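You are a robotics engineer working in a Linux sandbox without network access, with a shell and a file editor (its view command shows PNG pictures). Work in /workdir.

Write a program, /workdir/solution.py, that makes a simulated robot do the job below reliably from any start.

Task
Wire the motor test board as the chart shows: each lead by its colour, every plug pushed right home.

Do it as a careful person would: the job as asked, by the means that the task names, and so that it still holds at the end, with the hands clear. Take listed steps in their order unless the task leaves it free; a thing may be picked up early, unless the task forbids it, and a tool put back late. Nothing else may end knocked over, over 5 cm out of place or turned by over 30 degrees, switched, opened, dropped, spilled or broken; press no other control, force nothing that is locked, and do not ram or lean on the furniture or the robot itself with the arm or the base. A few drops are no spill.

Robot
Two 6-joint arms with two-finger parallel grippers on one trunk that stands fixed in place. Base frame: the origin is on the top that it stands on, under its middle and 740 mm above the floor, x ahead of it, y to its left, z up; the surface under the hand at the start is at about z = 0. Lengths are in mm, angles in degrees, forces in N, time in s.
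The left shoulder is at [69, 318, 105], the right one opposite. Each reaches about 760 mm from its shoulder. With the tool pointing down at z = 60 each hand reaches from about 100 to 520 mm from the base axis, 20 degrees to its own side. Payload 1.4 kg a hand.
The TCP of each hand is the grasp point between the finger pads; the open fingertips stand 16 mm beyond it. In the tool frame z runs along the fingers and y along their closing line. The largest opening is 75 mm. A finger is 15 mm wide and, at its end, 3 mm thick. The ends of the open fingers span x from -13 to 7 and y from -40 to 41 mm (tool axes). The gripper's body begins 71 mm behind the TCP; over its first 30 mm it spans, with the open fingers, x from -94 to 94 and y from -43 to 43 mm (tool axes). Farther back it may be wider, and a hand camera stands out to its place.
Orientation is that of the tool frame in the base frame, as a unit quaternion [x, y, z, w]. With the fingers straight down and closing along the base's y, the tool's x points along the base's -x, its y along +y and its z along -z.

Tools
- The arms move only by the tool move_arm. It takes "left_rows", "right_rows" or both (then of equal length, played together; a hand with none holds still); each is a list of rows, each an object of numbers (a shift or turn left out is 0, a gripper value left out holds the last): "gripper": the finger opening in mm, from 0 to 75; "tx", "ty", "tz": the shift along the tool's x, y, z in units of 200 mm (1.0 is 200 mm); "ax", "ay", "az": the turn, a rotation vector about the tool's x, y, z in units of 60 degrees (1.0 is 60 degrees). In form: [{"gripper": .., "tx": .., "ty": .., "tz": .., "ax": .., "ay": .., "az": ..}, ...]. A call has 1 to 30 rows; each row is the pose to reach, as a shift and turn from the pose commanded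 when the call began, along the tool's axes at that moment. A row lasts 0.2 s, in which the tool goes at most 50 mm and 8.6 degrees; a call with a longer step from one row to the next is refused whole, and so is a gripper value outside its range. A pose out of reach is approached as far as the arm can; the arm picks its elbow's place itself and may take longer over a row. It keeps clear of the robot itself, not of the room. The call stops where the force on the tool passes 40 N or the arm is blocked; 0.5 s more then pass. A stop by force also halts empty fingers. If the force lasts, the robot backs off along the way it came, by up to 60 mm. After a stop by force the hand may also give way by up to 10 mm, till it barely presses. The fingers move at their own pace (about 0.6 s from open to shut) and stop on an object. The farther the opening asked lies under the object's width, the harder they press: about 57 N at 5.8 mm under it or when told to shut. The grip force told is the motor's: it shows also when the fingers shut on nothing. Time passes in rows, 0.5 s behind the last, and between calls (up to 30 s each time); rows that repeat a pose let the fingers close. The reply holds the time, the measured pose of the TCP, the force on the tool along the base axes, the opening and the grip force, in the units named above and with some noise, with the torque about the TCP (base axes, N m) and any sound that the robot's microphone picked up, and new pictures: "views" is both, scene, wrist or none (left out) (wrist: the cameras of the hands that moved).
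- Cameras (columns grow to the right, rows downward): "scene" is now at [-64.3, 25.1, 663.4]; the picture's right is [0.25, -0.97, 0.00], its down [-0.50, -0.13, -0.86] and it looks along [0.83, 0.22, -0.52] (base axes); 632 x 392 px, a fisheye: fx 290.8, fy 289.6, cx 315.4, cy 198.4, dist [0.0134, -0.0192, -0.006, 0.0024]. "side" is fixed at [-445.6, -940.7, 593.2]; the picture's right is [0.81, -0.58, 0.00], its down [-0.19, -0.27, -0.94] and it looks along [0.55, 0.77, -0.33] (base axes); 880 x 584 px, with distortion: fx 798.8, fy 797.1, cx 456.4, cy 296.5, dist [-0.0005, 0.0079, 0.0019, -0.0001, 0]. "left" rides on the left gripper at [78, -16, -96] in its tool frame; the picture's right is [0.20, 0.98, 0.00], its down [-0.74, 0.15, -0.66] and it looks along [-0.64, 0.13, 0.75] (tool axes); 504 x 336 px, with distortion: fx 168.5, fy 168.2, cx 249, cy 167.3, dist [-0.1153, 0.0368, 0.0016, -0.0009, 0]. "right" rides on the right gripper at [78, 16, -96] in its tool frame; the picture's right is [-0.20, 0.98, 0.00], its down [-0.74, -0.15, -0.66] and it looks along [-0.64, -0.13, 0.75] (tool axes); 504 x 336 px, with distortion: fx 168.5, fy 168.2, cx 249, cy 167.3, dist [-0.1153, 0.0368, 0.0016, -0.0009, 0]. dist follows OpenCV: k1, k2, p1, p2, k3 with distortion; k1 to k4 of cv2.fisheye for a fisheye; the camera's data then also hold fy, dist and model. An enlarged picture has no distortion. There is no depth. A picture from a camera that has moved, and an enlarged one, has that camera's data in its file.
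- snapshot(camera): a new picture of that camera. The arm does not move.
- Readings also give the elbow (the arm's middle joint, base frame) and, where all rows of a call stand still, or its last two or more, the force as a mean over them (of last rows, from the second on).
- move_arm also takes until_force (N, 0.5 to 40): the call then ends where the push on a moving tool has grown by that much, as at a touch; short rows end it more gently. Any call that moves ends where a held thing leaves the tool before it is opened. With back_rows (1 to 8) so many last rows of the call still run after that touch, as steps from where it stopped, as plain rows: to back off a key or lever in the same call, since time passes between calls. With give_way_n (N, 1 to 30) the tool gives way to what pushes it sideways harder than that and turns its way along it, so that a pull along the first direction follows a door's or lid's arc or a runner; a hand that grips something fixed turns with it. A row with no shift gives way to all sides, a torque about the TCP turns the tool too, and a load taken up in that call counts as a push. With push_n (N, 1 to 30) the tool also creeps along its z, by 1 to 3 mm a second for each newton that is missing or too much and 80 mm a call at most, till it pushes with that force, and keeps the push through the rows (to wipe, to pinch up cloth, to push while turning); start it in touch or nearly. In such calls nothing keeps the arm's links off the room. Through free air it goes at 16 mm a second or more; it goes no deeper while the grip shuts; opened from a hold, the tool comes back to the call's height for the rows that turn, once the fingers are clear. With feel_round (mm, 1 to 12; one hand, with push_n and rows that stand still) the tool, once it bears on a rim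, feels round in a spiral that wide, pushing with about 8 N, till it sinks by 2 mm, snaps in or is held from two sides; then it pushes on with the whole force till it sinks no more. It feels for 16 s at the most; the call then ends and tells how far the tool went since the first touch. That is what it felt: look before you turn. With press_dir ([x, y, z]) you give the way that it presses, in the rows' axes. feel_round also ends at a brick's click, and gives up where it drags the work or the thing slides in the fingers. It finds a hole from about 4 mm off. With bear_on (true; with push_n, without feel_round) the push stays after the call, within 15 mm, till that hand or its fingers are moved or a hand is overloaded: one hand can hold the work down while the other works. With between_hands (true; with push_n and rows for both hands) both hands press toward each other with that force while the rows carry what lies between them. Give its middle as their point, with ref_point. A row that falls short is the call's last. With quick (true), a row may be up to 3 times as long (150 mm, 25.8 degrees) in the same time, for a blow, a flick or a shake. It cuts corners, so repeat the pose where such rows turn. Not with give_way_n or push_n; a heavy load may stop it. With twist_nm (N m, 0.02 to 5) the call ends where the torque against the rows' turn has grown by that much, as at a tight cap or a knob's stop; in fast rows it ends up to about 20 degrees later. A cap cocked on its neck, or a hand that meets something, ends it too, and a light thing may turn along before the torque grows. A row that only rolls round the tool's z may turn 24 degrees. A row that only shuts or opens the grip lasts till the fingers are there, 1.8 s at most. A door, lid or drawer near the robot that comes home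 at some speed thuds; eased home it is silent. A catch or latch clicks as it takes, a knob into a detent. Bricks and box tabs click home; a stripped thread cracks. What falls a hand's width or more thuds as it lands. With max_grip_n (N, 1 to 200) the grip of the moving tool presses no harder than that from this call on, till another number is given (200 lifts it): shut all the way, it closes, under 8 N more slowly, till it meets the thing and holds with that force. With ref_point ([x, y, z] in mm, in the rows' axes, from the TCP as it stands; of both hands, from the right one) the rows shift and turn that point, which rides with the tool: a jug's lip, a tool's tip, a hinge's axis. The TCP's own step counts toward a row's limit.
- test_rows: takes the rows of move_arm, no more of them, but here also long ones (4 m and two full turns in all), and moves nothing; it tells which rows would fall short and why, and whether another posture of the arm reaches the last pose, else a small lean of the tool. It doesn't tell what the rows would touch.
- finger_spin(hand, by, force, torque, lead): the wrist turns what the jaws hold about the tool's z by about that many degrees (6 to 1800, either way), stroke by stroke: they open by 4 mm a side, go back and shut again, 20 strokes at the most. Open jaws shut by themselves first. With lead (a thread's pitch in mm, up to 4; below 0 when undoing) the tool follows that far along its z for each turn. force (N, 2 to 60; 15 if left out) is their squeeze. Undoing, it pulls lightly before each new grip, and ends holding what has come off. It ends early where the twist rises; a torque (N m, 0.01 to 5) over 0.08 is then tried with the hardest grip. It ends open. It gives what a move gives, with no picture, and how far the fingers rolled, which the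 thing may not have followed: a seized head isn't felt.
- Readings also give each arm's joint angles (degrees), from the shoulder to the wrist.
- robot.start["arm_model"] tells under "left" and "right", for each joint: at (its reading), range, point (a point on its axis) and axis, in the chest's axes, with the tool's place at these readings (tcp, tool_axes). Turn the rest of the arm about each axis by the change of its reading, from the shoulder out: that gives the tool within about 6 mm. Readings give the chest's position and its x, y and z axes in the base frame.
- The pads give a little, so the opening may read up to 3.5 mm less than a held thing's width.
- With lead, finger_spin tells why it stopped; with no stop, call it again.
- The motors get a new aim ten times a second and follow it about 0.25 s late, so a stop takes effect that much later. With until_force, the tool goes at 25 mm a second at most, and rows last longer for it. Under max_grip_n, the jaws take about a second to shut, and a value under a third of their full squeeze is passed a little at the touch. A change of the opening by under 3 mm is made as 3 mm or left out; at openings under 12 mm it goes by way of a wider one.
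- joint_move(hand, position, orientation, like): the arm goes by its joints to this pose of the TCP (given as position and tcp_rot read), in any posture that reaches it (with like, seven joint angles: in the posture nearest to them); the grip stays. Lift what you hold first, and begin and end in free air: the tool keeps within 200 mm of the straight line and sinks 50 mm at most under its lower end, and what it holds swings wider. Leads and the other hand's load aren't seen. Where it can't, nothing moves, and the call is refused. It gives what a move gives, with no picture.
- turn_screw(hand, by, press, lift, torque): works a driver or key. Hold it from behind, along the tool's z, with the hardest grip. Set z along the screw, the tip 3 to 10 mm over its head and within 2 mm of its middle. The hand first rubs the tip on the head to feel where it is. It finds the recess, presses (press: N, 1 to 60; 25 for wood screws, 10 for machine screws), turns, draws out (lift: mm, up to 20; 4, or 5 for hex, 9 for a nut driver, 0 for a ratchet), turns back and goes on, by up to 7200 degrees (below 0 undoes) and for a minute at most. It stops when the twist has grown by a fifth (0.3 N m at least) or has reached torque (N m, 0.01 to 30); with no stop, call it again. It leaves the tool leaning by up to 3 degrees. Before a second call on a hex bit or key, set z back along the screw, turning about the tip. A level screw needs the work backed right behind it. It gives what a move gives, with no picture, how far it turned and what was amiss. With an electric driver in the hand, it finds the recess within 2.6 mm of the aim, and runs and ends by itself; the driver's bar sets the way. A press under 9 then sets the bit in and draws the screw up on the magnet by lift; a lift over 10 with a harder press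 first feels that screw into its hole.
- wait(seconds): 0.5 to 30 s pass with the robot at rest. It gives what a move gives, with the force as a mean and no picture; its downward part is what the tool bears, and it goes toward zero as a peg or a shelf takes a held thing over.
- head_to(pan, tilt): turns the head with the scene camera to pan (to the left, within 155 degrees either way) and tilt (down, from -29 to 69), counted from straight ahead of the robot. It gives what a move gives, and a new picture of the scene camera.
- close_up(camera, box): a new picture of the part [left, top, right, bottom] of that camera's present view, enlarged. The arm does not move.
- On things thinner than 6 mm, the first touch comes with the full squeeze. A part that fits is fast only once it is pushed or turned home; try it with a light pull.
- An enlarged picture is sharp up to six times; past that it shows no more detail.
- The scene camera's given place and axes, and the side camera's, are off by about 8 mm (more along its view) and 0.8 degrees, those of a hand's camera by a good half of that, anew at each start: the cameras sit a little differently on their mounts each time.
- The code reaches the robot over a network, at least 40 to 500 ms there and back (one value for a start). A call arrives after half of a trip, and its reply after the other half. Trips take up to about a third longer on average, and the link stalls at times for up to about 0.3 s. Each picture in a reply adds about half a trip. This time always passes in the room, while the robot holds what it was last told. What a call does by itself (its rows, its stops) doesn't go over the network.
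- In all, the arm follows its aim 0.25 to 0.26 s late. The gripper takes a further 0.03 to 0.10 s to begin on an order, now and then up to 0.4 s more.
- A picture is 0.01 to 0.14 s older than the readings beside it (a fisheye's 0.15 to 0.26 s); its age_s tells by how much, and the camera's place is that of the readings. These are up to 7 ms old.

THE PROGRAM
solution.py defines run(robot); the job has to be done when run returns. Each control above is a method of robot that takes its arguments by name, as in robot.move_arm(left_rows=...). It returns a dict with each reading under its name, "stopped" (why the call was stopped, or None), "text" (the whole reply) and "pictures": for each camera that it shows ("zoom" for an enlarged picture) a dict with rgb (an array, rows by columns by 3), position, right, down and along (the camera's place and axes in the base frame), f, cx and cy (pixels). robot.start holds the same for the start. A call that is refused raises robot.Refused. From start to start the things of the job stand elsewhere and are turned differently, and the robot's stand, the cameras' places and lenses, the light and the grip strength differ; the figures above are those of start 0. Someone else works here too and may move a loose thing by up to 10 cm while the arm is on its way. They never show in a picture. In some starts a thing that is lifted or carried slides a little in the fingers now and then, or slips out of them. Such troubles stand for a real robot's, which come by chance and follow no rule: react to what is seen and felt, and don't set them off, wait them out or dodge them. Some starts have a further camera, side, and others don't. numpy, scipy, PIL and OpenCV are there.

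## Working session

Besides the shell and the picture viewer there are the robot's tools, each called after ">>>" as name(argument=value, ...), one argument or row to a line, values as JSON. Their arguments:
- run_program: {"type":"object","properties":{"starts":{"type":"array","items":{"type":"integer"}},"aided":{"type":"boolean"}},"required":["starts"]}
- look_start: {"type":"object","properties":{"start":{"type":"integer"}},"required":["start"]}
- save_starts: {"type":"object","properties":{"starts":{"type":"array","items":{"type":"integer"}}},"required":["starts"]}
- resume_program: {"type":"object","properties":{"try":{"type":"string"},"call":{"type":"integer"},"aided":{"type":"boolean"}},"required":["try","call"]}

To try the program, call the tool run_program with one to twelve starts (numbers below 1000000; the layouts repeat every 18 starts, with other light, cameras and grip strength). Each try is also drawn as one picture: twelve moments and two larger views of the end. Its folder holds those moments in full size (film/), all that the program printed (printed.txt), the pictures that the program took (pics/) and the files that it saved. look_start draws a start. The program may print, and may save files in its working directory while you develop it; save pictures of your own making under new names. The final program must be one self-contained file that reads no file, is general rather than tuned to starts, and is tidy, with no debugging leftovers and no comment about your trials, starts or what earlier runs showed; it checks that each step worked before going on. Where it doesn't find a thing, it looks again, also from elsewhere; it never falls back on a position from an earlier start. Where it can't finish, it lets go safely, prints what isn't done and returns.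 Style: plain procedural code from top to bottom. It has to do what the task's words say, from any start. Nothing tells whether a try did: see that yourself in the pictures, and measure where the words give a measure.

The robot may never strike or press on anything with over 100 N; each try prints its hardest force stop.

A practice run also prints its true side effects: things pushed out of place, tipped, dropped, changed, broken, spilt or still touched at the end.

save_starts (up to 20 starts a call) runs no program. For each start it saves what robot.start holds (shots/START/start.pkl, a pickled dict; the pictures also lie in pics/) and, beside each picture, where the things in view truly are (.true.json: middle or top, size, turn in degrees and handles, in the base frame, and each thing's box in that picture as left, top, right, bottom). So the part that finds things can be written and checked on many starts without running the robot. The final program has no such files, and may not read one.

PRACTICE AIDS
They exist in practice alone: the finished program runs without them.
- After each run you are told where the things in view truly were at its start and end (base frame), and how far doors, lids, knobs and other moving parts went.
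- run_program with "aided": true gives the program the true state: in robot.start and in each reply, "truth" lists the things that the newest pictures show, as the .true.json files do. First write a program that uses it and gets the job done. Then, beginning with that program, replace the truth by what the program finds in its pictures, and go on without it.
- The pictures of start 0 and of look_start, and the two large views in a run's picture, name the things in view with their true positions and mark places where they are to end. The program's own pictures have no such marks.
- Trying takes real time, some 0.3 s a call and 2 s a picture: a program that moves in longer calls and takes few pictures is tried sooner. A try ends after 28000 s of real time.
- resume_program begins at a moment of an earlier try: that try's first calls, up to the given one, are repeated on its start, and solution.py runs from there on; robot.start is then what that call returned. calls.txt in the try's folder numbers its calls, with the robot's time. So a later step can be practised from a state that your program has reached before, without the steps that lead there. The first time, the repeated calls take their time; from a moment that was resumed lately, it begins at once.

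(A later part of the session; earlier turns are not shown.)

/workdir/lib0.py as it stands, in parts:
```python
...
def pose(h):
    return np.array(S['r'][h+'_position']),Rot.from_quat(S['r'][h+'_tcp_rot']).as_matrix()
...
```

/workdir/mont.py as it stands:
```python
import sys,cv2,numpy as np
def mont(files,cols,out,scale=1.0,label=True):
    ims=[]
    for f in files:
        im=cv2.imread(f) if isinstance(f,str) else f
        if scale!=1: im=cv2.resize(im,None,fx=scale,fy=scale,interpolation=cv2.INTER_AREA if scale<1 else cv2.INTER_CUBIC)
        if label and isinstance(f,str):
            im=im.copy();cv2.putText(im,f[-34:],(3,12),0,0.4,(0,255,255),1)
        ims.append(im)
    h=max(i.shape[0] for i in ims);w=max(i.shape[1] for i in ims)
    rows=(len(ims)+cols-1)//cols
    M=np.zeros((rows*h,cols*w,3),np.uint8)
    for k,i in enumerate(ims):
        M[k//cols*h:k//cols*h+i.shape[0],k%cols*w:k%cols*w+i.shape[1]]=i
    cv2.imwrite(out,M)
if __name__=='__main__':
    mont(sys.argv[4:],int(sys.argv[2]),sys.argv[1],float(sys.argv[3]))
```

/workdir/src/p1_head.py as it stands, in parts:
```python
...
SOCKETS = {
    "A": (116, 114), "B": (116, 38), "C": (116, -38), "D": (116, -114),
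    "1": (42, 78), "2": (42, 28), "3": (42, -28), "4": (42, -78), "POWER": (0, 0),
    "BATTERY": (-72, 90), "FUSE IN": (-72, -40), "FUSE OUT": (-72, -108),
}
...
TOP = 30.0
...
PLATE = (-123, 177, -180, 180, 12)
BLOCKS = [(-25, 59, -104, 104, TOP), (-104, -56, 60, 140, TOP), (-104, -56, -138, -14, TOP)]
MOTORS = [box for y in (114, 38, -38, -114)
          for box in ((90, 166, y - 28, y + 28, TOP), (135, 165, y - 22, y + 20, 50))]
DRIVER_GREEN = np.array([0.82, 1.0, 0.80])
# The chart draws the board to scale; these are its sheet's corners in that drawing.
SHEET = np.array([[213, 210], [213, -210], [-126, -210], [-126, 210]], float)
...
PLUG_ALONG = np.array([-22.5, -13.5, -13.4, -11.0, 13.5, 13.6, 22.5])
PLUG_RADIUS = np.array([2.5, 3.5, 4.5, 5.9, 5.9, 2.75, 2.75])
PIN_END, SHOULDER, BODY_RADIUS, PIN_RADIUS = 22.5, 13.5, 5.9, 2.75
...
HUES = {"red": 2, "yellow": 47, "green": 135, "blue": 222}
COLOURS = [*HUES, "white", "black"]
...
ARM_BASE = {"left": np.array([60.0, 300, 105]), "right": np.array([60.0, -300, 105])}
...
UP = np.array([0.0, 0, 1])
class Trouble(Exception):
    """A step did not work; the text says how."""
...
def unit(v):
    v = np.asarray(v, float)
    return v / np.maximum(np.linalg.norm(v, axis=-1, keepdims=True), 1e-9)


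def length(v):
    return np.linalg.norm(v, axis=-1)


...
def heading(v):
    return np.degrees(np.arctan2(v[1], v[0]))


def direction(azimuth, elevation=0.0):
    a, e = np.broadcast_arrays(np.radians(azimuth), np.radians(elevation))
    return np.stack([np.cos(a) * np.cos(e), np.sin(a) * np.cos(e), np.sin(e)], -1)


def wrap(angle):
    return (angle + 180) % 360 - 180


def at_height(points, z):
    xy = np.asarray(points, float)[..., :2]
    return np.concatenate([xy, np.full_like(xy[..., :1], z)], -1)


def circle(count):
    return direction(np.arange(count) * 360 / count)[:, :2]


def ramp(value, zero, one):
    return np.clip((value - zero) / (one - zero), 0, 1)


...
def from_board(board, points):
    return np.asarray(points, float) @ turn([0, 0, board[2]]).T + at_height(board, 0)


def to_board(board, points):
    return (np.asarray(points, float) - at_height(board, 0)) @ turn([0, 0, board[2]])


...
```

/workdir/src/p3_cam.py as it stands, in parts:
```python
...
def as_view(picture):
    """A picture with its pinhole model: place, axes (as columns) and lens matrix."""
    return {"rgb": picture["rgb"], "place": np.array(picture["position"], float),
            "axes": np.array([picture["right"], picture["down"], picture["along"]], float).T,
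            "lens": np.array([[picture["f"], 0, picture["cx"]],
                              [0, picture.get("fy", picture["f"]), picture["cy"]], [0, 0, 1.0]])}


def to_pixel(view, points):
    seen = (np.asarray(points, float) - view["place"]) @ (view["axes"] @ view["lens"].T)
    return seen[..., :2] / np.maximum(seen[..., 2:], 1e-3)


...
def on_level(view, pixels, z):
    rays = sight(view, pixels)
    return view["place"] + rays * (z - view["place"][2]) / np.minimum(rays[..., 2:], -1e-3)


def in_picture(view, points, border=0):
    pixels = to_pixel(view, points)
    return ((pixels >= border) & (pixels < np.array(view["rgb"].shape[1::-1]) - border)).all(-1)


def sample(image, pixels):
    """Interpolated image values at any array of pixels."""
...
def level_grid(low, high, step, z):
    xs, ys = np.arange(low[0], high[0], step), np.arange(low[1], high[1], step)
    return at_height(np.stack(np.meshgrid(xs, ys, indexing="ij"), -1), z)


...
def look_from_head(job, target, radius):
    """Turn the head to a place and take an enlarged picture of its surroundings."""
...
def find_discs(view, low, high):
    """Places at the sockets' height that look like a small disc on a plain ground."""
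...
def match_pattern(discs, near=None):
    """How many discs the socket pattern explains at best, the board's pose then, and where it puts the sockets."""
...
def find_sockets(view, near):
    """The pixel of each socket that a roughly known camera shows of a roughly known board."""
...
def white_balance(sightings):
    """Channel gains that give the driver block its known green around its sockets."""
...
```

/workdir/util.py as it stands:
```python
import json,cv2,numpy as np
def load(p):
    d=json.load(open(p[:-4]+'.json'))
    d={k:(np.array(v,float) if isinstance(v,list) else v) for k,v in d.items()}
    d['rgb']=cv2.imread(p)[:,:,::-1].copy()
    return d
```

```bash
cd /workdir && sed -i 's/DRIVER_GREEN = np.array(\[0.82, 1.0, 0.80\])/DRIVER_GREEN = np.array([0.83, 1.0, 0.79])/' src/p1_head.py && cat > src/p4_see.py <<'EOF'
# ---------------------------------------------------------------- chart and room

def hue_saturation_value(rgb):
    return np.moveaxis(cv2.cvtColor(np.float32(rgb) + 1, cv2.COLOR_RGB2HSV), -1, 0)


def four_corners(points):
    """Corners of a four-sided patch of pixels, clockwise from its top left."""
    hull = cv2.convexHull(np.float32(points))
    corners = cv2.approxPolyN(hull, 4).reshape(4, 2)
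    return corners[np.argsort(heading((corners - corners.mean(0)).T))]


def colour_name(rgb, paper):
    hue, saturation, value = hue_saturation_value([[rgb / paper * 200]]).ravel()
    if saturation > 0.45 and value > 65:
        return min(HUES, key=lambda name: abs(wrap(hue - HUES[name])))
    return "black" if value < 90 else "white" if value > 206 else None


def read_chart(job, view):
    """The two sockets of each colour and the foot of the sheet, or None if the picture does not tell."""
    hue, saturation, value = hue_saturation_value(cv2.GaussianBlur(view["rgb"], (0, 0), 0.7))
    green = (np.abs(hue - 115) < 35) & (saturation > 0.12) & (saturation < 0.4) & (value > 50)
    green = ndimage.binary_opening(green, np.ones((3, 3)))
    labels, count = ndimage.label(ndimage.binary_dilation(green, iterations=6))
    near, far, right, left, _ = BLOCKS[0]
    drawn = np.float32([[far, left], [far, right], [near, right], [near, left]])
    for label in range(1, count + 1):
        pixels = np.argwhere(green & (labels == label))[:, ::-1]
        if len(pixels) < 1200 or length(to_board(job["board"], on_level(view, pixels.mean(0), TOP))) < 120:
            continue
        plan = cv2.getPerspectiveTransform(drawn, four_corners(pixels))

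        def colour_at(spots):
            return np.median(sample(view["rgb"], cv2.perspectiveTransform(spots[None], plan)[0]), 0)

        paper = colour_at(np.array([[x, y] for x in (-30, 10, 50) for y in (-160, 135, 160)], float))
        wiring = {}
        for name, spot in SOCKETS.items():
            wiring.setdefault(colour_name(colour_at(spot + 2.5 * circle(12)), paper), []).append(name)
        if None not in wiring and all(len(ends) == 2 for ends in wiring.values()):
            return wiring, on_level(view, cv2.perspectiveTransform(SHEET[None, 2:], plan)[0], 0)
    return None


def find_chart(job):
    """Read the wiring off the chart and note the chart as something to keep clear of."""
    for y, radius in ((-140, 270), (-140, 200), (0, 400), (200, 300), (-400, 300)):
        reading = read_chart(job, look_from_head(job, from_board(job["board"], [260, y, 140]), radius))
        if reading:
            job["wiring"], foot = reading
            x, y, _ = to_board(job["board"], foot).T
            job["chart"] = [(x.mean(), x.mean() + 200, y.min(), y.max(), 340)]
            return
    raise Trouble("the chart cannot be read")


def table_edge(view, azimuth, nearest):
    """The clearest long step from dark table to light wall in about that direction: (normal, distance)."""
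    light = np.log(cv2.GaussianBlur(view["rgb"][..., 2], (0, 0), 1) + 8)
    distances, best = np.arange(nearest, nearest + 700, 4.0), (-np.inf, None, None)
    for normal in direction(azimuth + np.arange(-8, 8.1, 0.5)):
        points = distances[:, None, None] * normal + np.arange(-1000, 1000, 10)[:, None] * np.cross(UP, normal)
        step = sample(light, to_pixel(view, points + 14 * normal)) - sample(light, to_pixel(view, points - 8 * normal))
        votes = ((ramp(step, 0.15, 0.5) - ramp(step, -0.15, -0.5)) * in_picture(view, points, 5)).sum(1)
        if votes.max() > best[0]:
            best = (votes.max(), normal, distances[votes.argmax()])
    return best[1:]


def note_heaps(job, view):
    """Enter wide, strongly coloured things such as cloths in the map of heights (5 mm cells)."""
    grid = level_grid((-100, -1000), (900, 1000), 5, 0)
    hue, saturation, _ = hue_saturation_value(sample(view["rgb"], to_pixel(view, grid)))
    heap = ndimage.binary_opening((saturation > 0.58) & in_picture(view, grid), iterations=3)
    heap = ndimage.binary_fill_holes(ndimage.binary_closing(heap, iterations=3))
    job["heaps"] = np.maximum(job["heaps"], np.minimum(7 * ndimage.distance_transform_edt(heap), 130))


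def ground(job, points):
    """Height of the table, the board or a block under each point."""
    x, y, _ = np.moveaxis(to_board(job["board"], at_height(points, 0))[..., None], -2, 0)
    x0, x1, y0, y1, top = np.array([PLATE, *BLOCKS, *MOTORS]).T
    return (top * ((x > x0) & (x < x1) & (y > y0) & (y < y1))).max(-1)


def room_around(job, points):
    """How far each point is from the table and everything known to stand on or around it."""
    plugs = [(x - 7, x + 7, y - 7, y + 7, TOP + 45) for x, y in map(SOCKETS.get, job["seated"])]
    x0, x1, y0, y1, top = np.array([PLATE, *BLOCKS, *MOTORS, *job["chart"], *plugs]).T
    x, y, z = np.moveaxis(to_board(job["board"], points)[..., None], -2, 0)
    gaps = [np.max([x0 - x, x - x1, y0 - y, y - y1, z - top], 0).min(-1)]
    cells = np.moveaxis((points[..., :2] + [100, 1000]) / 5, -1, 0)
    gaps.append(points[..., 2] - ndimage.map_coordinates(job["heaps"], cells, order=1))
    gaps += [distance - points @ normal for normal, distance in job["walls"]]
    gaps += [np.maximum(length(points[..., :2] - base[:2]) - 60, points[..., 2] - 170) for base in ARM_BASE.values()]
    gaps.append(length(points[..., :2]) - 60)
    return np.min(gaps, 0)


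def gripper_points(gap):
    """Points on the fingers, the housing and the camera, in the tool's frame."""
    fingers = [(x, side * min(gap / 2 + 3 + 30 * part, 47), 16 - 88 * part)
               for part in (0, 0.1, 0.2, 0.35, 0.5, 0.65, 0.8, 1) for side in (-1, 1)
               for x in np.linspace(7, -4 - 86 * part, 2 + int(5 * part))]
    housing = itertools.product((-88, -44, 0), (-42, 0, 42), (-75, -130, -200))
    camera = itertools.product((74, 102), (-30, -15, 0, 15, 30), (-96, -124))
    bracket = itertools.product((20, 40, 58), (-15, 0, 15), (-92,))
    return np.array([*fingers, *housing, *camera, *bracket], float)


def clear(job, pose, gap, margin):
    """Whether the gripper keeps a margin at a pose; toward the fingertips the margin shrinks to nothing."""
    points = gripper_points(gap)
    return (room_around(job, pose[0] + points @ pose[1].T) > margin * ramp(points[:, 2], 16, -72) - 1.5).all()


# ---------------------------------------------------------------- finding plugs

def tint(view, colour, near):
    """How much each pixel looks like a plug of that colour (0 to 1), for a plug at about that place."""
    hue, saturation, value = hue_saturation_value(cv2.GaussianBlur(view["rgb"], (0, 0), 0.6))
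    if colour in HUES:
        width, least = {"red": (16, 0.4), "yellow": (17, 0.55), "green": (35, 0.35), "blue": (25, 0.38)}[colour]
        return np.float32(ramp(np.abs(wrap(hue - HUES[colour])), width, width - 7)
                          * ramp(saturation, least, least + 0.2) * ramp(value, 12, 30))
    cell = max(1.0, 2 * view["lens"][0, 0] / length(near - view["place"]))
    coarse = cv2.resize(np.uint8(np.minimum(value, 255)), None, fx=1 / cell, fy=1 / cell, interpolation=cv2.INTER_AREA)
    contrast = value / (cv2.resize(cv2.medianBlur(coarse, 25), value.shape[::-1]) + 1.0)
    if colour == "white":
        return np.float32(ramp(contrast, 1.1, 1.6) * ramp(saturation, 0.24, 0.14))
    return np.float32(ramp(contrast, 0.9, 0.6) * ramp(saturation * value / (value + 15), 0.4, 0.25))


def outline_score(view, image, middles, ways, edge):
    """How well the bright part of an image fills the outlines of plugs, probed edge mm to either side."""
    rays = unit(middles - view["place"])
    sides = unit(np.cross(ways, rays))
    forward = np.cross(rays, sides)
    bulge = forward * np.abs((ways * rays).sum(-1, keepdims=True))
    # A probe is (along the plug, to its side, round its end, straight on); each inner one has an outer one.
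    inner, outer = [], []
    for side in (-1, 1):
        for along in (-21.5, -19, -9, -5, -1, 3, 7, 11):
            radius = np.interp(along, PLUG_ALONG, PLUG_RADIUS)
            inner.append((along, side * max(radius - edge, 0), 0, 0))
            outer.append((along, side * (radius + edge), 0, 0))
        for along, out, end in ((SHOULDER, 3.6, 1), (SHOULDER, 4.6, 1), (-12.5, 4.8, -1)):
            rim = end * np.sqrt(BODY_RADIUS ** 2 - out ** 2)
            inner.append((along, side * (out - edge / 2), rim, -end * edge))
            outer.append((along, side * (out + edge / 2), rim, end * edge))
    inner += [(-7, 0, 0, 0), (0, 0, 0, 0), (7, 0, 0, 0), (-24, 0, 0, 0)]
    outer += [(0, -11, 0, 0), (0, 11, 0, 0), (PIN_END, 0, 0, 6), (PIN_END, 0, 0, 3)]
    points = middles[:, None] + np.array(inner + outer) @ np.stack([ways, sides, bulge, forward], 1)
    values = sample(image, to_pixel(view, points))
    values[:, :len(inner)] *= in_picture(view, points[:, :len(inner)])
    return values[:, :len(inner)].mean(1) - values[:, len(inner):].mean(1)


def best_of(score, start, spread, rounds=9, count=200):
    """Parameters near start with the highest score, by narrowing random search."""
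    random = np.random.default_rng(0)
    best, spread = np.array(start, float), np.array(spread, float)
    for _ in range(rounds):
        trials = best + spread * random.normal(size=(count, len(best))) * (random.random((count, len(best))) < 0.6)
        trials[0] = best
        scores = score(trials)
        best, spread = trials[scores.argmax()], spread * 0.72
    return best, scores.max()


def lying_plugs(job, parameters):
    """Plugs from rows of (x, y, azimuth, elevation, lift above what they would rest on)."""
    ways = direction(parameters[:, 2], parameters[:, 3])
    along = np.array([-22.5, -17, -11, -5, 1, 7, 13.5, 18, 22.5])
    under = ground(job, parameters[:, None, :2] + along[:, None] * ways[:, None, :2])
    rest = (under + np.interp(along, PLUG_ALONG, PLUG_RADIUS) - along * ways[:, 2:]).max(1)
    return np.c_[parameters[:, :2], rest + np.abs(parameters[:, 4])], ways


def fit_lying_plug(job, looks, start, spread, edges):
    """Refine a lying plug in (view, tint) pairs; a low, level pose wins where the pictures leave a choice."""
    for edge in edges:
        def score(parameters):
            middles, ways = lying_plugs(job, parameters)
            fits = np.mean([outline_score(view, image, middles, ways, edge) for view, image in looks], 0)
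            return fits - 0.012 * (middles[:, 2] - BODY_RADIUS - ground(job, middles)) - 0.002 * abs(parameters[:, 3])

        start, quality = best_of(score, start, spread)
        spread = np.array(spread) / 2.5
    middles, ways = lying_plugs(job, start[None])
    return (middles[0], ways[0]), quality


def find_plugs(job, view, colour, near, radius):
    """The loose plugs of a colour that a picture shows around a place, the clearest first."""
    image = tint(view, colour, near)
    grid = level_grid(near - radius, near + radius, 2, 0)
    grid[..., 2] = ground(job, grid) + BODY_RADIUS
    plan = sample(image, to_pixel(view, grid)) * in_picture(view, grid)
    blob = cv2.GaussianBlur(plan, (0, 0), 2) - 0.7 * cv2.GaussianBlur(plan, (0, 0), 8)
    peaks = (blob == ndimage.maximum_filter(blob, 5)) & (blob > 0.33)
    peaks[peaks] = room_around(job, grid[peaks] + 40 * UP) > 0
    fine = np.clip(1.4 * length(near - view["place"]) / view["lens"][0, 0], 0.8, 1.8)
    found = []
    for spot in grid[peaks][np.argsort(-blob[peaks])[:40]]:
        trials = np.array([[*(spot + shift * direction(azimuth))[:2], azimuth, 0, 0]
                           for azimuth in range(0, 360, 10) for shift in (-7, -2, 3)])
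        scores = outline_score(view, image, at_height(trials, spot[2]), direction(trials[:, 2]), 2.5)
        if scores.max() > 0.4:
            start = trials[scores.argmax()]
            fits = [fit_lying_plug(job, [(view, image)], start + [0, 0, flip, 0, 0], [4, 4, 10, 10, 0], (2.2, fine))
                    for flip in (0, 180)]
            found.append(max(fits, key=lambda fit: fit[1]))
    plugs = []
    for plug, quality in sorted(found, key=lambda fit: -fit[1]):
        if quality > 0.45 and all(length(plug[0] - other[0]) > 14 for other, _ in plugs):
            plugs.append((plug, quality))
    return plugs


EOF
cat > off.py <<'EOF'
import glob,pickle,time,os,sys
exec(''.join(open(f).read() for f in sorted(glob.glob('src/p*.py'))))
from util import load
from mont import mont
np.set_printoptions(precision=1,suppress=True,linewidth=200)
def draw_plug(im,view,plug,col=(255,0,255)):
    m,w=plug;side=unit(np.cross(w,m-view['place']))
    P=np.vstack([m+PLUG_ALONG[:,None]*w+PLUG_RADIUS[:,None]*side,(m+PLUG_ALONG[:,None]*w-PLUG_RADIUS[:,None]*side)[::-1]])
    cv2.polylines(im,[np.int32(np.clip(to_pixel(view,P),-9999,9999)*16)],True,col,1,16,4)
def bgr(view): return np.uint8(np.clip(view['rgb'],0,255))[:,:,::-1].copy()
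EOF
cat > t.py <<'EOF'
exec(open('off.py').read())
ims=[]
for s in range(1,7):
    def V(n,g=1):
        v=as_view(load(f'runs/015_start{s}/pics/{n:03d}_zoom.png'));v['rgb']=(v['rgb']*g).astype(np.float32);return v
    v=V(4);_,b,_=match_pattern(find_discs(v,[100,-300],[600,500]))
    g=white_balance([(v,find_sockets(v,b),0)])
    job=dict(board=b,seated={},chart=[],heaps=np.zeros((200,400)),walls=[])
    print(s,b,g,read_chart(job,V(4,g)))
    job['walls']=[table_edge(V(8,g),90,b[1]+400),table_edge(V(8,g),0,b[0]+300)];print(job['walls'],table_edge(V(19,g),90,b[1]+400))
    for n,near in((8,[430,520,0]),(19,[300,600,0]),(6,[490,-340,0])):
        v=V(n,g);note_heaps(job,v);im=bgr(v);t=time.time()
        for c in COLOURS:
            P=find_plugs(job,v,c,np.array(near,float),400)
            if P: print('  ',n,c,[(p[0][:2].round().tolist(),round(heading(p[1])),round(float(q),2)) for p,q in P])
            for p,q in P: draw_plug(im,v,p)
        if s in (2,6): ims.append(im)
print(time.time()-t)
mont(ims,3,'v/a.png')
EOF
OMP_NUM_THREADS=1 python3 t.py
```

```text
1 [301.6 198.8   1.2] [1. 1. 1.] ({'blue': ['A', '1'], 'yellow': ['B', '2'], 'green': ['C', '3'], 'white': ['D', '4'], 'black': ['POWER', 'FUSE OUT'], 'red': ['BATTERY', 'FUSE IN']}, array([[ 509. , -173.5,    0. ],
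       [ 515.7,  256.3,    0. ]]))
[(array([-0.1,  1. ,  0. ]), np.float64(858.7578947368493)), (array([ 1., -0.,  0.]), np.float64(709.5859649122779))] (array([-0.,  1.,  0.]), np.float64(902.7578947368493))
   8 yellow [([465.0, 716.0], -101, 0.79), ([506.0, 708.0], -100, 0.76)]
   8 blue [([363.0, 625.0], -77, 0.96), ([404.0, 635.0], -77, 0.95)]
   8 white [([319.0, 695.0], 64, 0.78), ([200.0, 285.0], -93, 0.64), ([206.0, 737.0], -94, 0.47)]
   8 black [([190.0, 275.0], -87, 0.69), ([430.0, 868.0], 67, 0.69), ([124.0, 388.0], -22, 0.66), ([226.0, 796.0], -117, 0.66), ([493.0, 236.0], 99, 0.64), ([321.0, 748.0], 68, 0.64), ([189.0, 326.0], 91, 0.63), ([494.0, 193.0], 93, 0.63), ([447.0, 219.0], 98, 0.6), ([448.0, 183.0], 79, 0.6), ([386.0, 155.0], -82, 0.58), ([384.0, 232.0], -84, 0.58), ([384.0, 258.0], 82, 0.58), ([376.0, 759.0], -110, 0.58), ([382.0, 309.0], -82, 0.58), ([386.0, 185.0], 82, 0.57), ([382.0, 332.0], 86, 0.52), ([267.0, 292.0], 87, 0.52), ([612.0, 327.0], 142, 0.48), ([68.0, 405.0], 81, 0.48)]
   19 red [([51.0, 685.0], -57, 0.96), ([86.0, 708.0], -59, 0.93), ([-10.0, 783.0], -113, 0.51), ([25.0, 715.0], 135, 0.48), ([22.0, 795.0], 149, 0.48)]
   19 yellow [([502.0, 708.0], -102, 0.74), ([461.0, 718.0], -101, 0.73)]
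   19 blue [([397.0, 633.0], -91, 0.87), ([357.0, 625.0], -81, 0.81)]
   19 white [([196.0, 285.0], -93, 0.65)]
   19 black [([186.0, 277.0], -89, 0.82), ([328.0, 443.0], -140, 0.71), ([75.0, 363.0], -130, 0.7), ([121.0, 399.0], -138, 0.68), ([509.0, 615.0], 20, 0.66), ([212.0, 320.0], 7, 0.62), ([163.0, 215.0], -88, 0.61), ([380.0, 232.0], -84, 0.6), ([285.0, 681.0], -102, 0.59), ([378.0, 310.0], -81, 0.58), ([539.0, 569.0], -167, 0.58), ([244.0, 686.0], -107, 0.58), ([379.0, 257.0], 85, 0.57), ([352.0, 616.0], -76, 0.57), ([263.0, 296.0], 83, 0.55), ([489.0, 242.0], 100, 0.54), ([265.0, 799.0], -157, 0.52), ([605.0, 325.0], 143, 0.51), ([124.0, 299.0], -167, 0.49), ([393.0, 625.0], -78, 0.48), ([383.0, 525.0], -90, 0.48), ([643.0, 609.0], 24, 0.48), ([442.0, 228.0], -88, 0.48), ([247.0, 724.0], 95, 0.48), ([285.0, 799.0], 148, 0.47), ([690.0, 890.0], 84, 0.46), ([161.0, 260.0], -95, 0.46)]
   6 yellow [([225.0, -381.0], -54, 0.63), ([212.0, -348.0], -110, 0.47)]
   6 green [([358.0, -174.0], 86, 0.81), ([400.0, -176.0], 84, 0.81)]
   6 white [([633.0, -249.0], 107, 0.94), ([592.0, -263.0], 111, 0.94), ([518.0, -178.0], 137, 0.46)]
   6 black [([122.0, -319.0], 26, 0.71), ([588.0, -83.0], -180, 0.69), ([135.0, -376.0], 28, 0.68), ([192.0, -261.0], -107, 0.65), ([631.0, -76.0], -141, 0.63), ([649.0, -65.0], -127, 0.57), ([164.0, -365.0], -70, 0.57), ([561.0, -17.0], -90, 0.57), ([674.0, -40.0], 39, 0.54), ([346.0, -199.0], -93, 0.51), ([113.0, -384.0], -165, 0.51), ([393.0, -163.0], 82, 0.5), ([503.0, -161.0], -94, 0.48), ([505.0, -30.0], 92, 0.48), ([505.0, -9.0], -94, 0.48), ([156.0, -338.0], 116, 0.47), ([351.0, -160.0], 84, 0.47), ([503.0, -87.0], -100, 0.47), ([502.0, -109.0], -99, 0.46), ([503.0, -132.0], 98, 0.46)]
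2 [312.1  44.   -5.3] [0.9 1.  1.1] ({'blue': ['A', '1'], 'yellow': ['B', '2'], 'green': ['C', '3'], 'white': ['D', '4'], 'black': ['POWER', 'FUSE OUT'], 'red': ['BATTERY', 'FUSE IN']}, array([[ 539.6, -298.2,    0. ],
       [ 522.6,  129.2,    0. ]]))
[(array([-0.,  1.,  0.]), np.float64(715.9792746114024)), (array([1., 0., 0.]), np.float64(752.0787564766829))] (array([-0.,  1.,  0.]), np.float64(715.9792746114024))
   8 red [([251.0, 496.0], -72, 0.98), ([212.0, 483.0], -72, 0.52)]
   8 yellow [([563.0, 509.0], -118, 0.76), ([525.0, 527.0], -117, 0.75)]
   8 blue [([442.0, 426.0], -92, 0.94), ([483.0, 425.0], -91, 0.94)]
   8 white [([313.0, 639.0], 61, 0.77), ([207.0, 689.0], -98, 0.59)]
   8 black [([116.0, 356.0], -26, 0.69), ([324.0, 548.0], -79, 0.62), ([285.0, 537.0], -81, 0.58), ([361.0, 150.0], -4, 0.58), ([309.0, 682.0], 79, 0.58), ([370.0, 698.0], -114, 0.58), ([309.0, 606.0], 109, 0.52), ([339.0, 152.0], 172, 0.52), ([135.0, 351.0], -22, 0.5), ([320.0, 154.0], 173, 0.5), ([61.0, 376.0], 70, 0.49), ([313.0, 589.0], 111, 0.46), ([478.0, 421.0], -89, 0.46), ([232.0, 512.0], 56, 0.45), ([715.0, 701.0], 85, 0.45)]
   19 red [([214.0, 485.0], -72, 0.96), ([253.0, 497.0], -72, 0.96), ([179.0, 576.0], 100, 0.54), ([212.0, 599.0], 139, 0.5), ([187.0, 555.0], -62, 0.47), ([197.0, 532.0], -60, 0.45)]
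   19 white [([623.0, 348.0], 15, 0.59), ([359.0, 312.0], 126, 0.51)]
   19 black [([369.0, 377.0], -149, 0.73), ([329.0, 550.0], -81, 0.7), ([529.0, 529.0], -142, 0.69), ([126.0, 367.0], 61, 0.68), ([-58.0, 404.0], -95, 0.66), ([-62.0, 358.0], -87, 0.66), ([287.0, 538.0], -79, 0.64), ([204.0, 206.0], 85, 0.58), ([433.0, 474.0], -153, 0.58), ([277.0, 659.0], -179, 0.55), ([344.0, 382.0], -122, 0.55), ([544.0, 501.0], 150, 0.55), ([576.0, 486.0], -24, 0.54), ([273.0, 581.0], 118, 0.54), ([690.0, 513.0], -170, 0.53), ([419.0, 453.0], -131, 0.53), ([417.0, 468.0], -153, 0.52), ([546.0, 469.0], -168, 0.52), ([306.0, 639.0], 110, 0.51), ([-41.0, 709.0], -171, 0.51), ([610.0, 537.0], -159, 0.46)]
   6 red [([588.0, -115.0], -89, 0.67), ([589.0, -48.0], -84, 0.49), ([583.0, -28.0], 96, 0.49), ([590.0, -78.0], -84, 0.49)]
   6 yellow [([250.0, -532.0], -53, 0.68), ([239.0, -516.0], 116, 0.52), ([289.0, -539.0], -145, 0.45)]
   6 green [([452.0, -376.0], 117, 0.74), ([413.0, -390.0], 118, 0.74)]
   6 white [([611.0, -329.0], 73, 0.82), ([651.0, -338.0], 76, 0.79), ([533.0, -274.0], -84, 0.5), ([487.0, 2.0], 86, 0.49)]
   6 black [([105.0, -373.0], 29, 0.73), ([598.0, -195.0], 170, 0.7), ([694.0, -88.0], 89, 0.68), ([627.0, -316.0], -19, 0.64), ([394.0, 17.0], 78, 0.62), ([643.0, -192.0], -142, 0.62), ([437.0, -44.0], -4, 0.61), ([273.0, -37.0], -94, 0.6), ([509.0, -2.0], 100, 0.6), ([660.0, -184.0], -128, 0.58), ([701.0, -333.0], -21, 0.58), ([462.0, -5.0], 97, 0.58), ([390.0, -11.0], -88, 0.58), ([693.0, -132.0], -90, 0.58), ([385.0, -62.0], 77, 0.57), ([601.0, -319.0], 77, 0.57), ([215.0, -409.0], -103, 0.55), ([134.0, -359.0], -68, 0.55), ([676.0, -168.0], 38, 0.53), ([513.0, -144.0], -98, 0.5), ([241.0, -352.0], 64, 0.5), ([514.0, -169.0], 100, 0.49), ([741.0, -181.0], 160, 0.49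), ([514.0, -202.0], -95, 0.49), ([222.0, -480.0], -86, 0.48), ([512.0, -82.0], 99, 0.47), ([511.0, -57.0], 99, 0.46)]
3 [333.3 -19.6  -0.4] [1. 1. 1.] None
[(array([0., 1., 0.]), np.float64(644.4226415094379)), (array([ 1., -0.,  0.]), np.float64(713.2528301886776))] (array([-0.,  1.,  0.]), np.float64(644.4226415094379))
   8 red [([92.0, 454.0], -86, 0.53), ([98.0, 545.0], -164, 0.52), ([127.0, 534.0], 119, 0.52), ([87.0, 520.0], 87, 0.52), ([134.0, 498.0], -96, 0.5)]
   8 yellow [([553.0, 347.0], -100, 0.89), ([594.0, 339.0], -99, 0.88)]
   8 blue [([439.0, 335.0], -96, 0.99), ([481.0, 332.0], -96, 0.99)]
   8 white [([354.0, 605.0], 54, 0.66)]
   8 black [([100.0, 370.0], -55, 0.67), ([339.0, 355.0], -76, 0.67), ([301.0, 338.0], -77, 0.63), ([235.0, 632.0], 67, 0.63), ([409.0, 651.0], -126, 0.6), ([87.0, 385.0], 136, 0.58), ([278.0, 459.0], 174, 0.54), ([388.0, 162.0], 175, 0.52), ([287.0, 160.0], 6, 0.52), ([410.0, 162.0], 6, 0.52), ([434.0, 162.0], 6, 0.51), ([449.0, 163.0], 6, 0.51), ([364.0, 162.0], 175, 0.51), ([311.0, 160.0], 6, 0.5), ([338.0, 160.0], 5, 0.5), ([304.0, 442.0], 117, 0.5), ([284.0, 372.0], 125, 0.49), ([128.0, 340.0], 68, 0.49), ([323.0, 390.0], 120, 0.48), ([258.0, 440.0], 95, 0.47), ([317.0, 406.0], 117, 0.47), ([430.0, 326.0], -95, 0.47), ([471.0, 322.0], -95, 0.47), ([517.0, 235.0], 69, 0.46), ([713.0, 634.0], 82, 0.46), ([49.0, 393.0], -130, 0.46), ([274.0, 387.0], 129, 0.45)]
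   19 red [([138.0, 422.0], -86, 0.97), ([96.0, 418.0], -86, 0.94), ([85.0, 512.0], 93, 0.54), ([125.0, 532.0], 121, 0.53), ([138.0, 479.0], 86, 0.52), ([133.0, 513.0], 97, 0.48)]
   19 yellow [([549.0, 344.0], -98, 0.7), ([585.0, 331.0], 62, 0.66)]
   19 blue [([468.0, 318.0], -141, 0.68)]
   19 white [([555.0, 365.0], -147, 0.64), ([338.0, 467.0], -135, 0.6), ([311.0, 327.0], 119, 0.58)]
   19 black [([479.0, 548.0], -142, 0.73), ([312.0, 392.0], -147, 0.72), ([62.0, 355.0], -131, 0.66), ([109.0, 385.0], 56, 0.65), ([521.0, 508.0], -22, 0.56), ([576.0, 518.0], -162, 0.56), ([-73.0, 345.0], -90, 0.55), ([385.0, 488.0], 44, 0.55), ([274.0, 455.0], -180, 0.53), ([647.0, 424.0], -149, 0.52), ([482.0, 488.0], -164, 0.5), ([604.0, 528.0], -168, 0.5), ([260.0, 445.0], -135, 0.5), ([494.0, 523.0], 158, 0.49), ([574.0, 566.0], 16, 0.47), ([572.0, 337.0], 110, 0.46), ([124.0, 393.0], 38, 0.46)]
   6 red [([616.0, -228.0], -88, 0.68), ([615.0, -103.0], 92, 0.67), ([619.0, -176.0], -85, 0.53), ([619.0, -139.0], -84, 0.52)]
   6 green [([462.0, -454.0], 105, 0.77), ([422.0, -460.0], 94, 0.71)]
   6 white [([607.0, -456.0], 80, 0.92), ([649.0, -462.0], 80, 0.9), ([556.0, -390.0], 150, 0.65), ([250.0, -149.0], 175, 0.62), ([267.0, -149.0], 4, 0.6), ([276.0, -157.0], 27, 0.48)]
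   6 black [([116.0, -356.0], 27, 0.75), ([537.0, -178.0], -99, 0.75), ([626.0, -312.0], 167, 0.7), ([271.0, -25.0], 7, 0.67), ([228.0, -511.0], 111, 0.65), ([537.0, -99.0], 97, 0.65), ([95.0, -365.0], -164, 0.65), ([147.0, -347.0], -69, 0.6), ([256.0, -446.0], 62, 0.6), ([640.0, -441.0], 77, 0.59), ([476.0, -21.0], 174, 0.57), ([241.0, -470.0], -127, 0.56), ([687.0, -307.0], -140, 0.56), ([537.0, -18.0], 99, 0.55), ([453.0, -98.0], 172, 0.55), ([597.0, -436.0], 78, 0.52), ([414.0, -484.0], -87, 0.51), ([539.0, -250.0], -93, 0.51), ([539.0, -302.0], 98, 0.51), ([539.0, -236.0], -94, 0.51), ([515.0, -55.0], -88, 0.5), ([273.0, -421.0], -142, 0.5), ([539.0, -329.0], 100, 0.49), ([540.0, -372.0], -94, 0.48), ([487.0, -98.0], 170, 0.47), ([630.0, -55.0], 103, 0.46), ([456.0, -441.0], 88, 0.45)]
4 [305.2  81.2   4.8] [1. 1. 1.] ({'blue': ['A', '1'], 'yellow': ['B', '2'], 'green': ['C', '3'], 'white': ['D', '4'], 'black': ['POWER', 'FUSE OUT'], 'red': ['BATTERY', 'FUSE IN']}, array([[ 542. , -317.1,    0. ],
       [ 515.3,  103.6,    0. ]]))
[(array([-0.,  1.,  0.]), np.float64(721.1772854914256)), (array([1., 0., 0.]), np.float64(745.2219656786257))] (array([-0.,  1.,  0.]), np.float64(717.1772854914256))
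   8 yellow [([556.0, 416.0], -83, 0.88), ([515.0, 413.0], -84, 0.88)]
   8 blue [([304.0, 465.0], -52, 0.99), ([337.0, 488.0], -52, 0.98)]
   8 white [([295.0, 629.0], 61, 0.74), ([191.0, 676.0], -98, 0.62), ([187.0, 712.0], -24, 0.45)]
   8 black [([305.0, 559.0], -79, 0.73), ([108.0, 355.0], -25, 0.65), ([300.0, 683.0], -125, 0.62), ([295.0, 189.0], -180, 0.62), ([352.0, 690.0], -115, 0.58), ([444.0, 163.0], 11, 0.58), ([297.0, 604.0], 98, 0.58), ([410.0, 232.0], 6, 0.57), ([261.0, 557.0], -93, 0.56), ([127.0, 350.0], -21, 0.52), ([420.0, 160.0], 180, 0.5), ([525.0, 234.0], -56, 0.48), ([335.0, 476.0], -53, 0.46), ([698.0, 702.0], 85, 0.45)]
   19 red [([187.0, 535.0], -113, 0.91), ([149.0, 551.0], -113, 0.89), ([187.0, 646.0], -148, 0.53), ([166.0, 603.0], 76, 0.51), ([179.0, 632.0], 67, 0.51), ([213.0, 654.0], 2, 0.49), ([221.0, 609.0], 68, 0.47)]
   19 blue [([305.0, 466.0], -52, 0.97), ([339.0, 489.0], -51, 0.97)]
   19 white [([594.0, 366.0], -147, 0.55), ([340.0, 322.0], -14, 0.52), ([359.0, 458.0], 59, 0.48)]
   19 black [([193.0, 193.0], 95, 0.8), ([339.0, 383.0], -141, 0.77), ([306.0, 561.0], -79, 0.76), ([497.0, 539.0], -142, 0.71), ([-68.0, 360.0], -92, 0.71), ([76.0, 347.0], 57, 0.7), ([115.0, 366.0], 63, 0.68), ([262.0, 559.0], -92, 0.62), ([404.0, 482.0], -151, 0.57), ([497.0, 476.0], -165, 0.57), ([390.0, 456.0], -125, 0.56), ([304.0, 453.0], -51, 0.55), ([513.0, 515.0], 151, 0.55), ([322.0, 393.0], -123, 0.54), ([658.0, 530.0], 24, 0.54), ([683.0, 423.0], -151, 0.54), ([298.0, 646.0], 95, 0.53), ([337.0, 476.0], -51, 0.53), ([-50.0, 705.0], -170, 0.51), ([701.0, 704.0], 89, 0.51), ([298.0, 601.0], 101, 0.5), ([625.0, 519.0], -169, 0.5), ([255.0, 603.0], 109, 0.5), ([286.0, 670.0], -32, 0.48), ([542.0, 499.0], -22, 0.47), ([194.0, 252.0], -178, 0.46), ([577.0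, 550.0], -159, 0.46), ([116.0, 271.0], -173, 0.46)]
   6 red [([583.0, -21.0], 93, 0.68), ([589.0, -142.0], -88, 0.68), ([590.0, -86.0], -83, 0.5), ([582.0, -63.0], 97, 0.5), ([592.0, -115.0], -81, 0.5)]
   6 yellow [([253.0, -527.0], -53, 0.69), ([240.0, -507.0], 116, 0.54), ([282.0, -538.0], -159, 0.48)]
   6 green [([366.0, -300.0], 75, 0.83), ([408.0, -308.0], 72, 0.79)]
   6 white [([546.0, -413.0], 97, 0.87), ([586.0, -407.0], 96, 0.87), ([535.0, -305.0], 154, 0.64)]
   6 black [([460.0, -17.0], -94, 0.75), ([109.0, -371.0], 28, 0.74), ([601.0, -221.0], 171, 0.72), ([508.0, -26.0], 102, 0.72), ([691.0, -118.0], 95, 0.66), ([692.0, -164.0], -93, 0.62), ([685.0, -181.0], 52, 0.62), ([646.0, -218.0], -144, 0.61), ([660.0, -205.0], 53, 0.58), ([136.0, -359.0], -71, 0.57), ([400.0, -6.0], 83, 0.55), ([700.0, -358.0], -25, 0.54), ([221.0, -396.0], -115, 0.54), ([672.0, -193.0], 53, 0.53), ([738.0, -208.0], 163, 0.53), ([225.0, -474.0], -86, 0.53), ([362.0, -285.0], 71, 0.53), ([515.0, -149.0], -91, 0.5), ([512.0, -92.0], -94, 0.5), ([513.0, -108.0], 99, 0.49), ([522.0, -279.0], -91, 0.49), ([401.0, -35.0], -79, 0.49), ([516.0, -165.0], 101, 0.48), ([510.0, -68.0], -94, 0.48), ([403.0, -302.0], 73, 0.48), ([520.0, -242.0], 102, 0.46), ([518.0, -208.0], -96, 0.46)]
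5 [279.4 233.8   5.2] [0.9 1.  1.1] ({'blue': ['A', '1'], 'yellow': ['B', '2'], 'green': ['C', '3'], 'white': ['D', '4'], 'black': ['POWER', 'FUSE OUT'], 'red': ['BATTERY', 'FUSE IN']}, array([[ 519.3, -146.9,    0. ],
       [ 495.9,  281.2,    0. ]]))
[(array([-0.,  1.,  0.]), np.float64(917.7724979658328)), (array([1., 0., 0.]), np.float64(739.4187144019515))] (array([-0.,  1.,  0.]), np.float64(933.7724979658328))
   8 yellow [([530.0, 600.0], -111, 0.72), ([488.0, 615.0], -113, 0.71)]
   8 blue [([344.0, 663.0], -84, 0.95)]
   8 white [([306.0, 657.0], 62, 0.75), ([186.0, 310.0], -90, 0.62), ([192.0, 695.0], -93, 0.59)]
   8 black [([494.0, 229.0], -94, 0.74), ([448.0, 201.0], -95, 0.72), ([494.0, 213.0], -97, 0.71), ([412.0, 824.0], 67, 0.68), ([209.0, 751.0], -118, 0.65), ([307.0, 708.0], 71, 0.64), ([395.0, 664.0], -126, 0.62), ([121.0, 362.0], -19, 0.61), ([433.0, 644.0], -124, 0.61), ([435.0, 166.0], 6, 0.58), ([364.0, 724.0], -110, 0.57), ([526.0, 295.0], 19, 0.55), ([394.0, 888.0], 69, 0.54), ([256.0, 857.0], 63, 0.52), ([215.0, 223.0], 13, 0.52), ([700.0, 915.0], -101, 0.51), ([621.0, 355.0], 143, 0.51), ([427.0, 244.0], 5, 0.49), ([478.0, 746.0], -67, 0.49), ([712.0, 349.0], -89, 0.48), ([424.0, 324.0], 12, 0.48), ([462.0, 756.0], 8, 0.48), ([209.0, 704.0], -9, 0.48), ([402.0, 163.0], -176, 0.47), ([705.0, 605.0], -94, 0.46), ([460.0, 218.0], -82, 0.45)]
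   19 red [([201.0, 729.0], -81, 0.91), ([159.0, 722.0], -82, 0.89), ([141.0, 811.0], 97, 0.5), ([147.0, 784.0], -69, 0.48), ([197.0, 774.0], 93, 0.47), ([147.0, 764.0], 111, 0.45)]
   19 yellow [([492.0, 620.0], -113, 0.72)]
   19 blue [([347.0, 669.0], -86, 0.85), ([304.0, 661.0], -93, 0.85)]
   19 white [([224.0, 215.0], -1, 0.7), ([594.0, 400.0], -116, 0.48)]
   19 black [([317.0, 409.0], -140, 0.76), ([498.0, 241.0], -92, 0.75), ([215.0, 225.0], 5, 0.71), ([125.0, 372.0], 60, 0.71), ([509.0, 587.0], -142, 0.7), ([403.0, 669.0], -113, 0.67), ([199.0, 223.0], -175, 0.67), ([437.0, 649.0], -124, 0.66), ([184.0, 288.0], -161, 0.66), ([207.0, 293.0], 18, 0.64), ([525.0, 557.0], 160, 0.61), ([91.0, 353.0], 53, 0.6), ([692.0, 466.0], -150, 0.56), ([298.0, 650.0], -80, 0.56), ([341.0, 654.0], -81, 0.54), ([625.0, 358.0], 144, 0.54), ([535.0, 535.0], 22, 0.53), ([638.0, 573.0], 23, 0.52), ([336.0, 424.0], 27, 0.51), ([469.0, 762.0], -178, 0.51), ([561.0, 372.0], 145, 0.51), ([382.0, 499.0], -88, 0.49), ([484.0, 755.0], 115, 0.48), ([292.0, 683.0], 94, 0.48), ([448.0, 759.0], 53, 0.48)]
   6 yellow [([199.0, -338.0], -54, 0.66)]
   6 green [([372.0, -140.0], 83, 0.88), ([414.0, -145.0], 83, 0.86)]
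   6 white [([462.0, -216.0], 72, 0.97), ([503.0, -227.0], 72, 0.94), ([497.0, -138.0], -39, 0.45)]
   6 black [([104.0, -384.0], 26, 0.72), ([559.0, -39.0], -177, 0.7), ([134.0, -369.0], -68, 0.66), ([601.0, -29.0], -141, 0.59), ([175.0, -293.0], -86, 0.56), ([127.0, -345.0], 114, 0.55), ([167.0, -249.0], -91, 0.53), ([668.0, -161.0], -15, 0.51), ([484.0, -124.0], -92, 0.49), ([189.0, -182.0], 53, 0.49), ([365.0, -127.0], 79, 0.48), ([482.0, -100.0], 100, 0.48), ([166.0, -227.0], 91, 0.47), ([479.0, -31.0], 97, 0.47), ([495.0, -214.0], 70, 0.47), ([480.0, -56.0], 99, 0.46), ([453.0, -725.0], 125, 0.46), ([410.0, -673.0], -46, 0.46), ([450.0, -219.0], 87, 0.45), ([461.0, -742.0], 134, 0.45)]
6 [319.2 -64.    0.8] [1. 1. 1.] None
[(array([0., 1., 0.]), np.float64(632.0000000000034)), (array([ 1., -0.,  0.]), np.float64(723.1999999999992))] (array([-0.,  1.,  0.]), np.float64(628.0000000000034))
   8 red [([227.0, 423.0], -114, 0.85), ([212.0, 543.0], 57, 0.5)]
   8 yellow [([488.0, 463.0], -98, 0.85), ([448.0, 470.0], -98, 0.82)]
   8 blue [([495.0, 333.0], -96, 0.95), ([455.0, 338.0], -96, 0.94)]
   8 white [([377.0, 587.0], 51, 0.67), ([105.0, 402.0], 85, 0.48)]
   8 black [([125.0, 364.0], -53, 0.7), ([88.0, 395.0], 47, 0.68), ([352.0, 330.0], -101, 0.68), ([393.0, 331.0], 83, 0.62), ([112.0, 378.0], 140, 0.62), ([260.0, 610.0], 65, 0.58), ([354.0, 373.0], 96, 0.54), ([398.0, 433.0], 114, 0.52), ([395.0, 346.0], 104, 0.51), ([151.0, 333.0], 62, 0.49), ([446.0, 360.0], 86, 0.49), ([358.0, 422.0], 80, 0.48), ([713.0, 607.0], 89, 0.45)]
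   19 red [([226.0, 430.0], -102, 0.98), ([186.0, 439.0], -101, 0.98), ([244.0, 525.0], 92, 0.5), ([226.0, 552.0], 17, 0.49), ([238.0, 472.0], 71, 0.47)]
   19 white [([343.0, 333.0], 151, 0.53), ([588.0, 381.0], 22, 0.52), ([362.0, 470.0], -134, 0.49)]
   19 black [([341.0, 400.0], -144, 0.75), ([87.0, 357.0], 55, 0.72), ([125.0, 377.0], 62, 0.72), ([502.0, 551.0], -141, 0.71), ([-53.0, 356.0], -99, 0.67), ([407.0, 492.0], -141, 0.58), ([326.0, 402.0], 114, 0.56), ([541.0, 506.0], -168, 0.54), ([578.0, 517.0], 20, 0.53), ([672.0, 437.0], -151, 0.53), ([497.0, 491.0], -165, 0.53), ([115.0, 361.0], -129, 0.51), ([601.0, 568.0], 9, 0.51), ([345.0, 315.0], 70, 0.51), ([394.0, 472.0], -131, 0.5), ([515.0, 528.0], 143, 0.5), ([656.0, 542.0], 22, 0.5), ([683.0, 545.0], 162, 0.48), ([603.0, 526.0], -169, 0.47)]
   6 red [([580.0, -232.0], -90, 0.66), ([582.0, -112.0], 89, 0.65), ([578.0, -192.0], 94, 0.5), ([584.0, -153.0], -87, 0.49), ([584.0, -205.0], -86, 0.49)]
   6 green [([439.0, -427.0], 105, 0.75), ([399.0, -431.0], 103, 0.71)]
   6 white [([592.0, -456.0], 103, 0.85), ([552.0, -464.0], 105, 0.84), ([516.0, -386.0], 149, 0.65), ([244.0, -205.0], 176, 0.61), ([233.0, -93.0], -175, 0.58), ([260.0, -205.0], 5, 0.58), ([249.0, -93.0], -4, 0.56), ([225.0, -192.0], -81, 0.51)]
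   6 black [([507.0, -231.0], 92, 0.79), ([496.0, -227.0], 91, 0.79), ([508.0, -146.0], -97, 0.75), ([115.0, -372.0], 29, 0.75), ([585.0, -311.0], 165, 0.72), ([685.0, -220.0], 84, 0.66), ([408.0, 27.0], 92, 0.65), ([408.0, -20.0], 88, 0.65), ([409.0, -121.0], -84, 0.61), ([630.0, -314.0], -148, 0.61), ([409.0, -167.0], 87, 0.6), ([223.0, -500.0], -116, 0.6), ([510.0, -70.0], -93, 0.59), ([512.0, -16.0], 91, 0.59), ([647.0, -307.0], -133, 0.59), ([462.0, -83.0], -95, 0.57), ([683.0, -259.0], -93, 0.56), ([239.0, -80.0], 6, 0.55), ([464.0, -25.0], 92, 0.54), ([577.0, -430.0], 95, 0.53), ([232.0, -478.0], 71, 0.52), ([726.0, -316.0], 151, 0.51), ([503.0, -344.0], 96, 0.49), ([144.0, -359.0], -68, 0.49), ([587.0, -57.0], -8, 0.48), ([433.0, -418.0], 92, 0.47), ([709.0, -478.0], 95, 0.47)]
2.402247428894043
```

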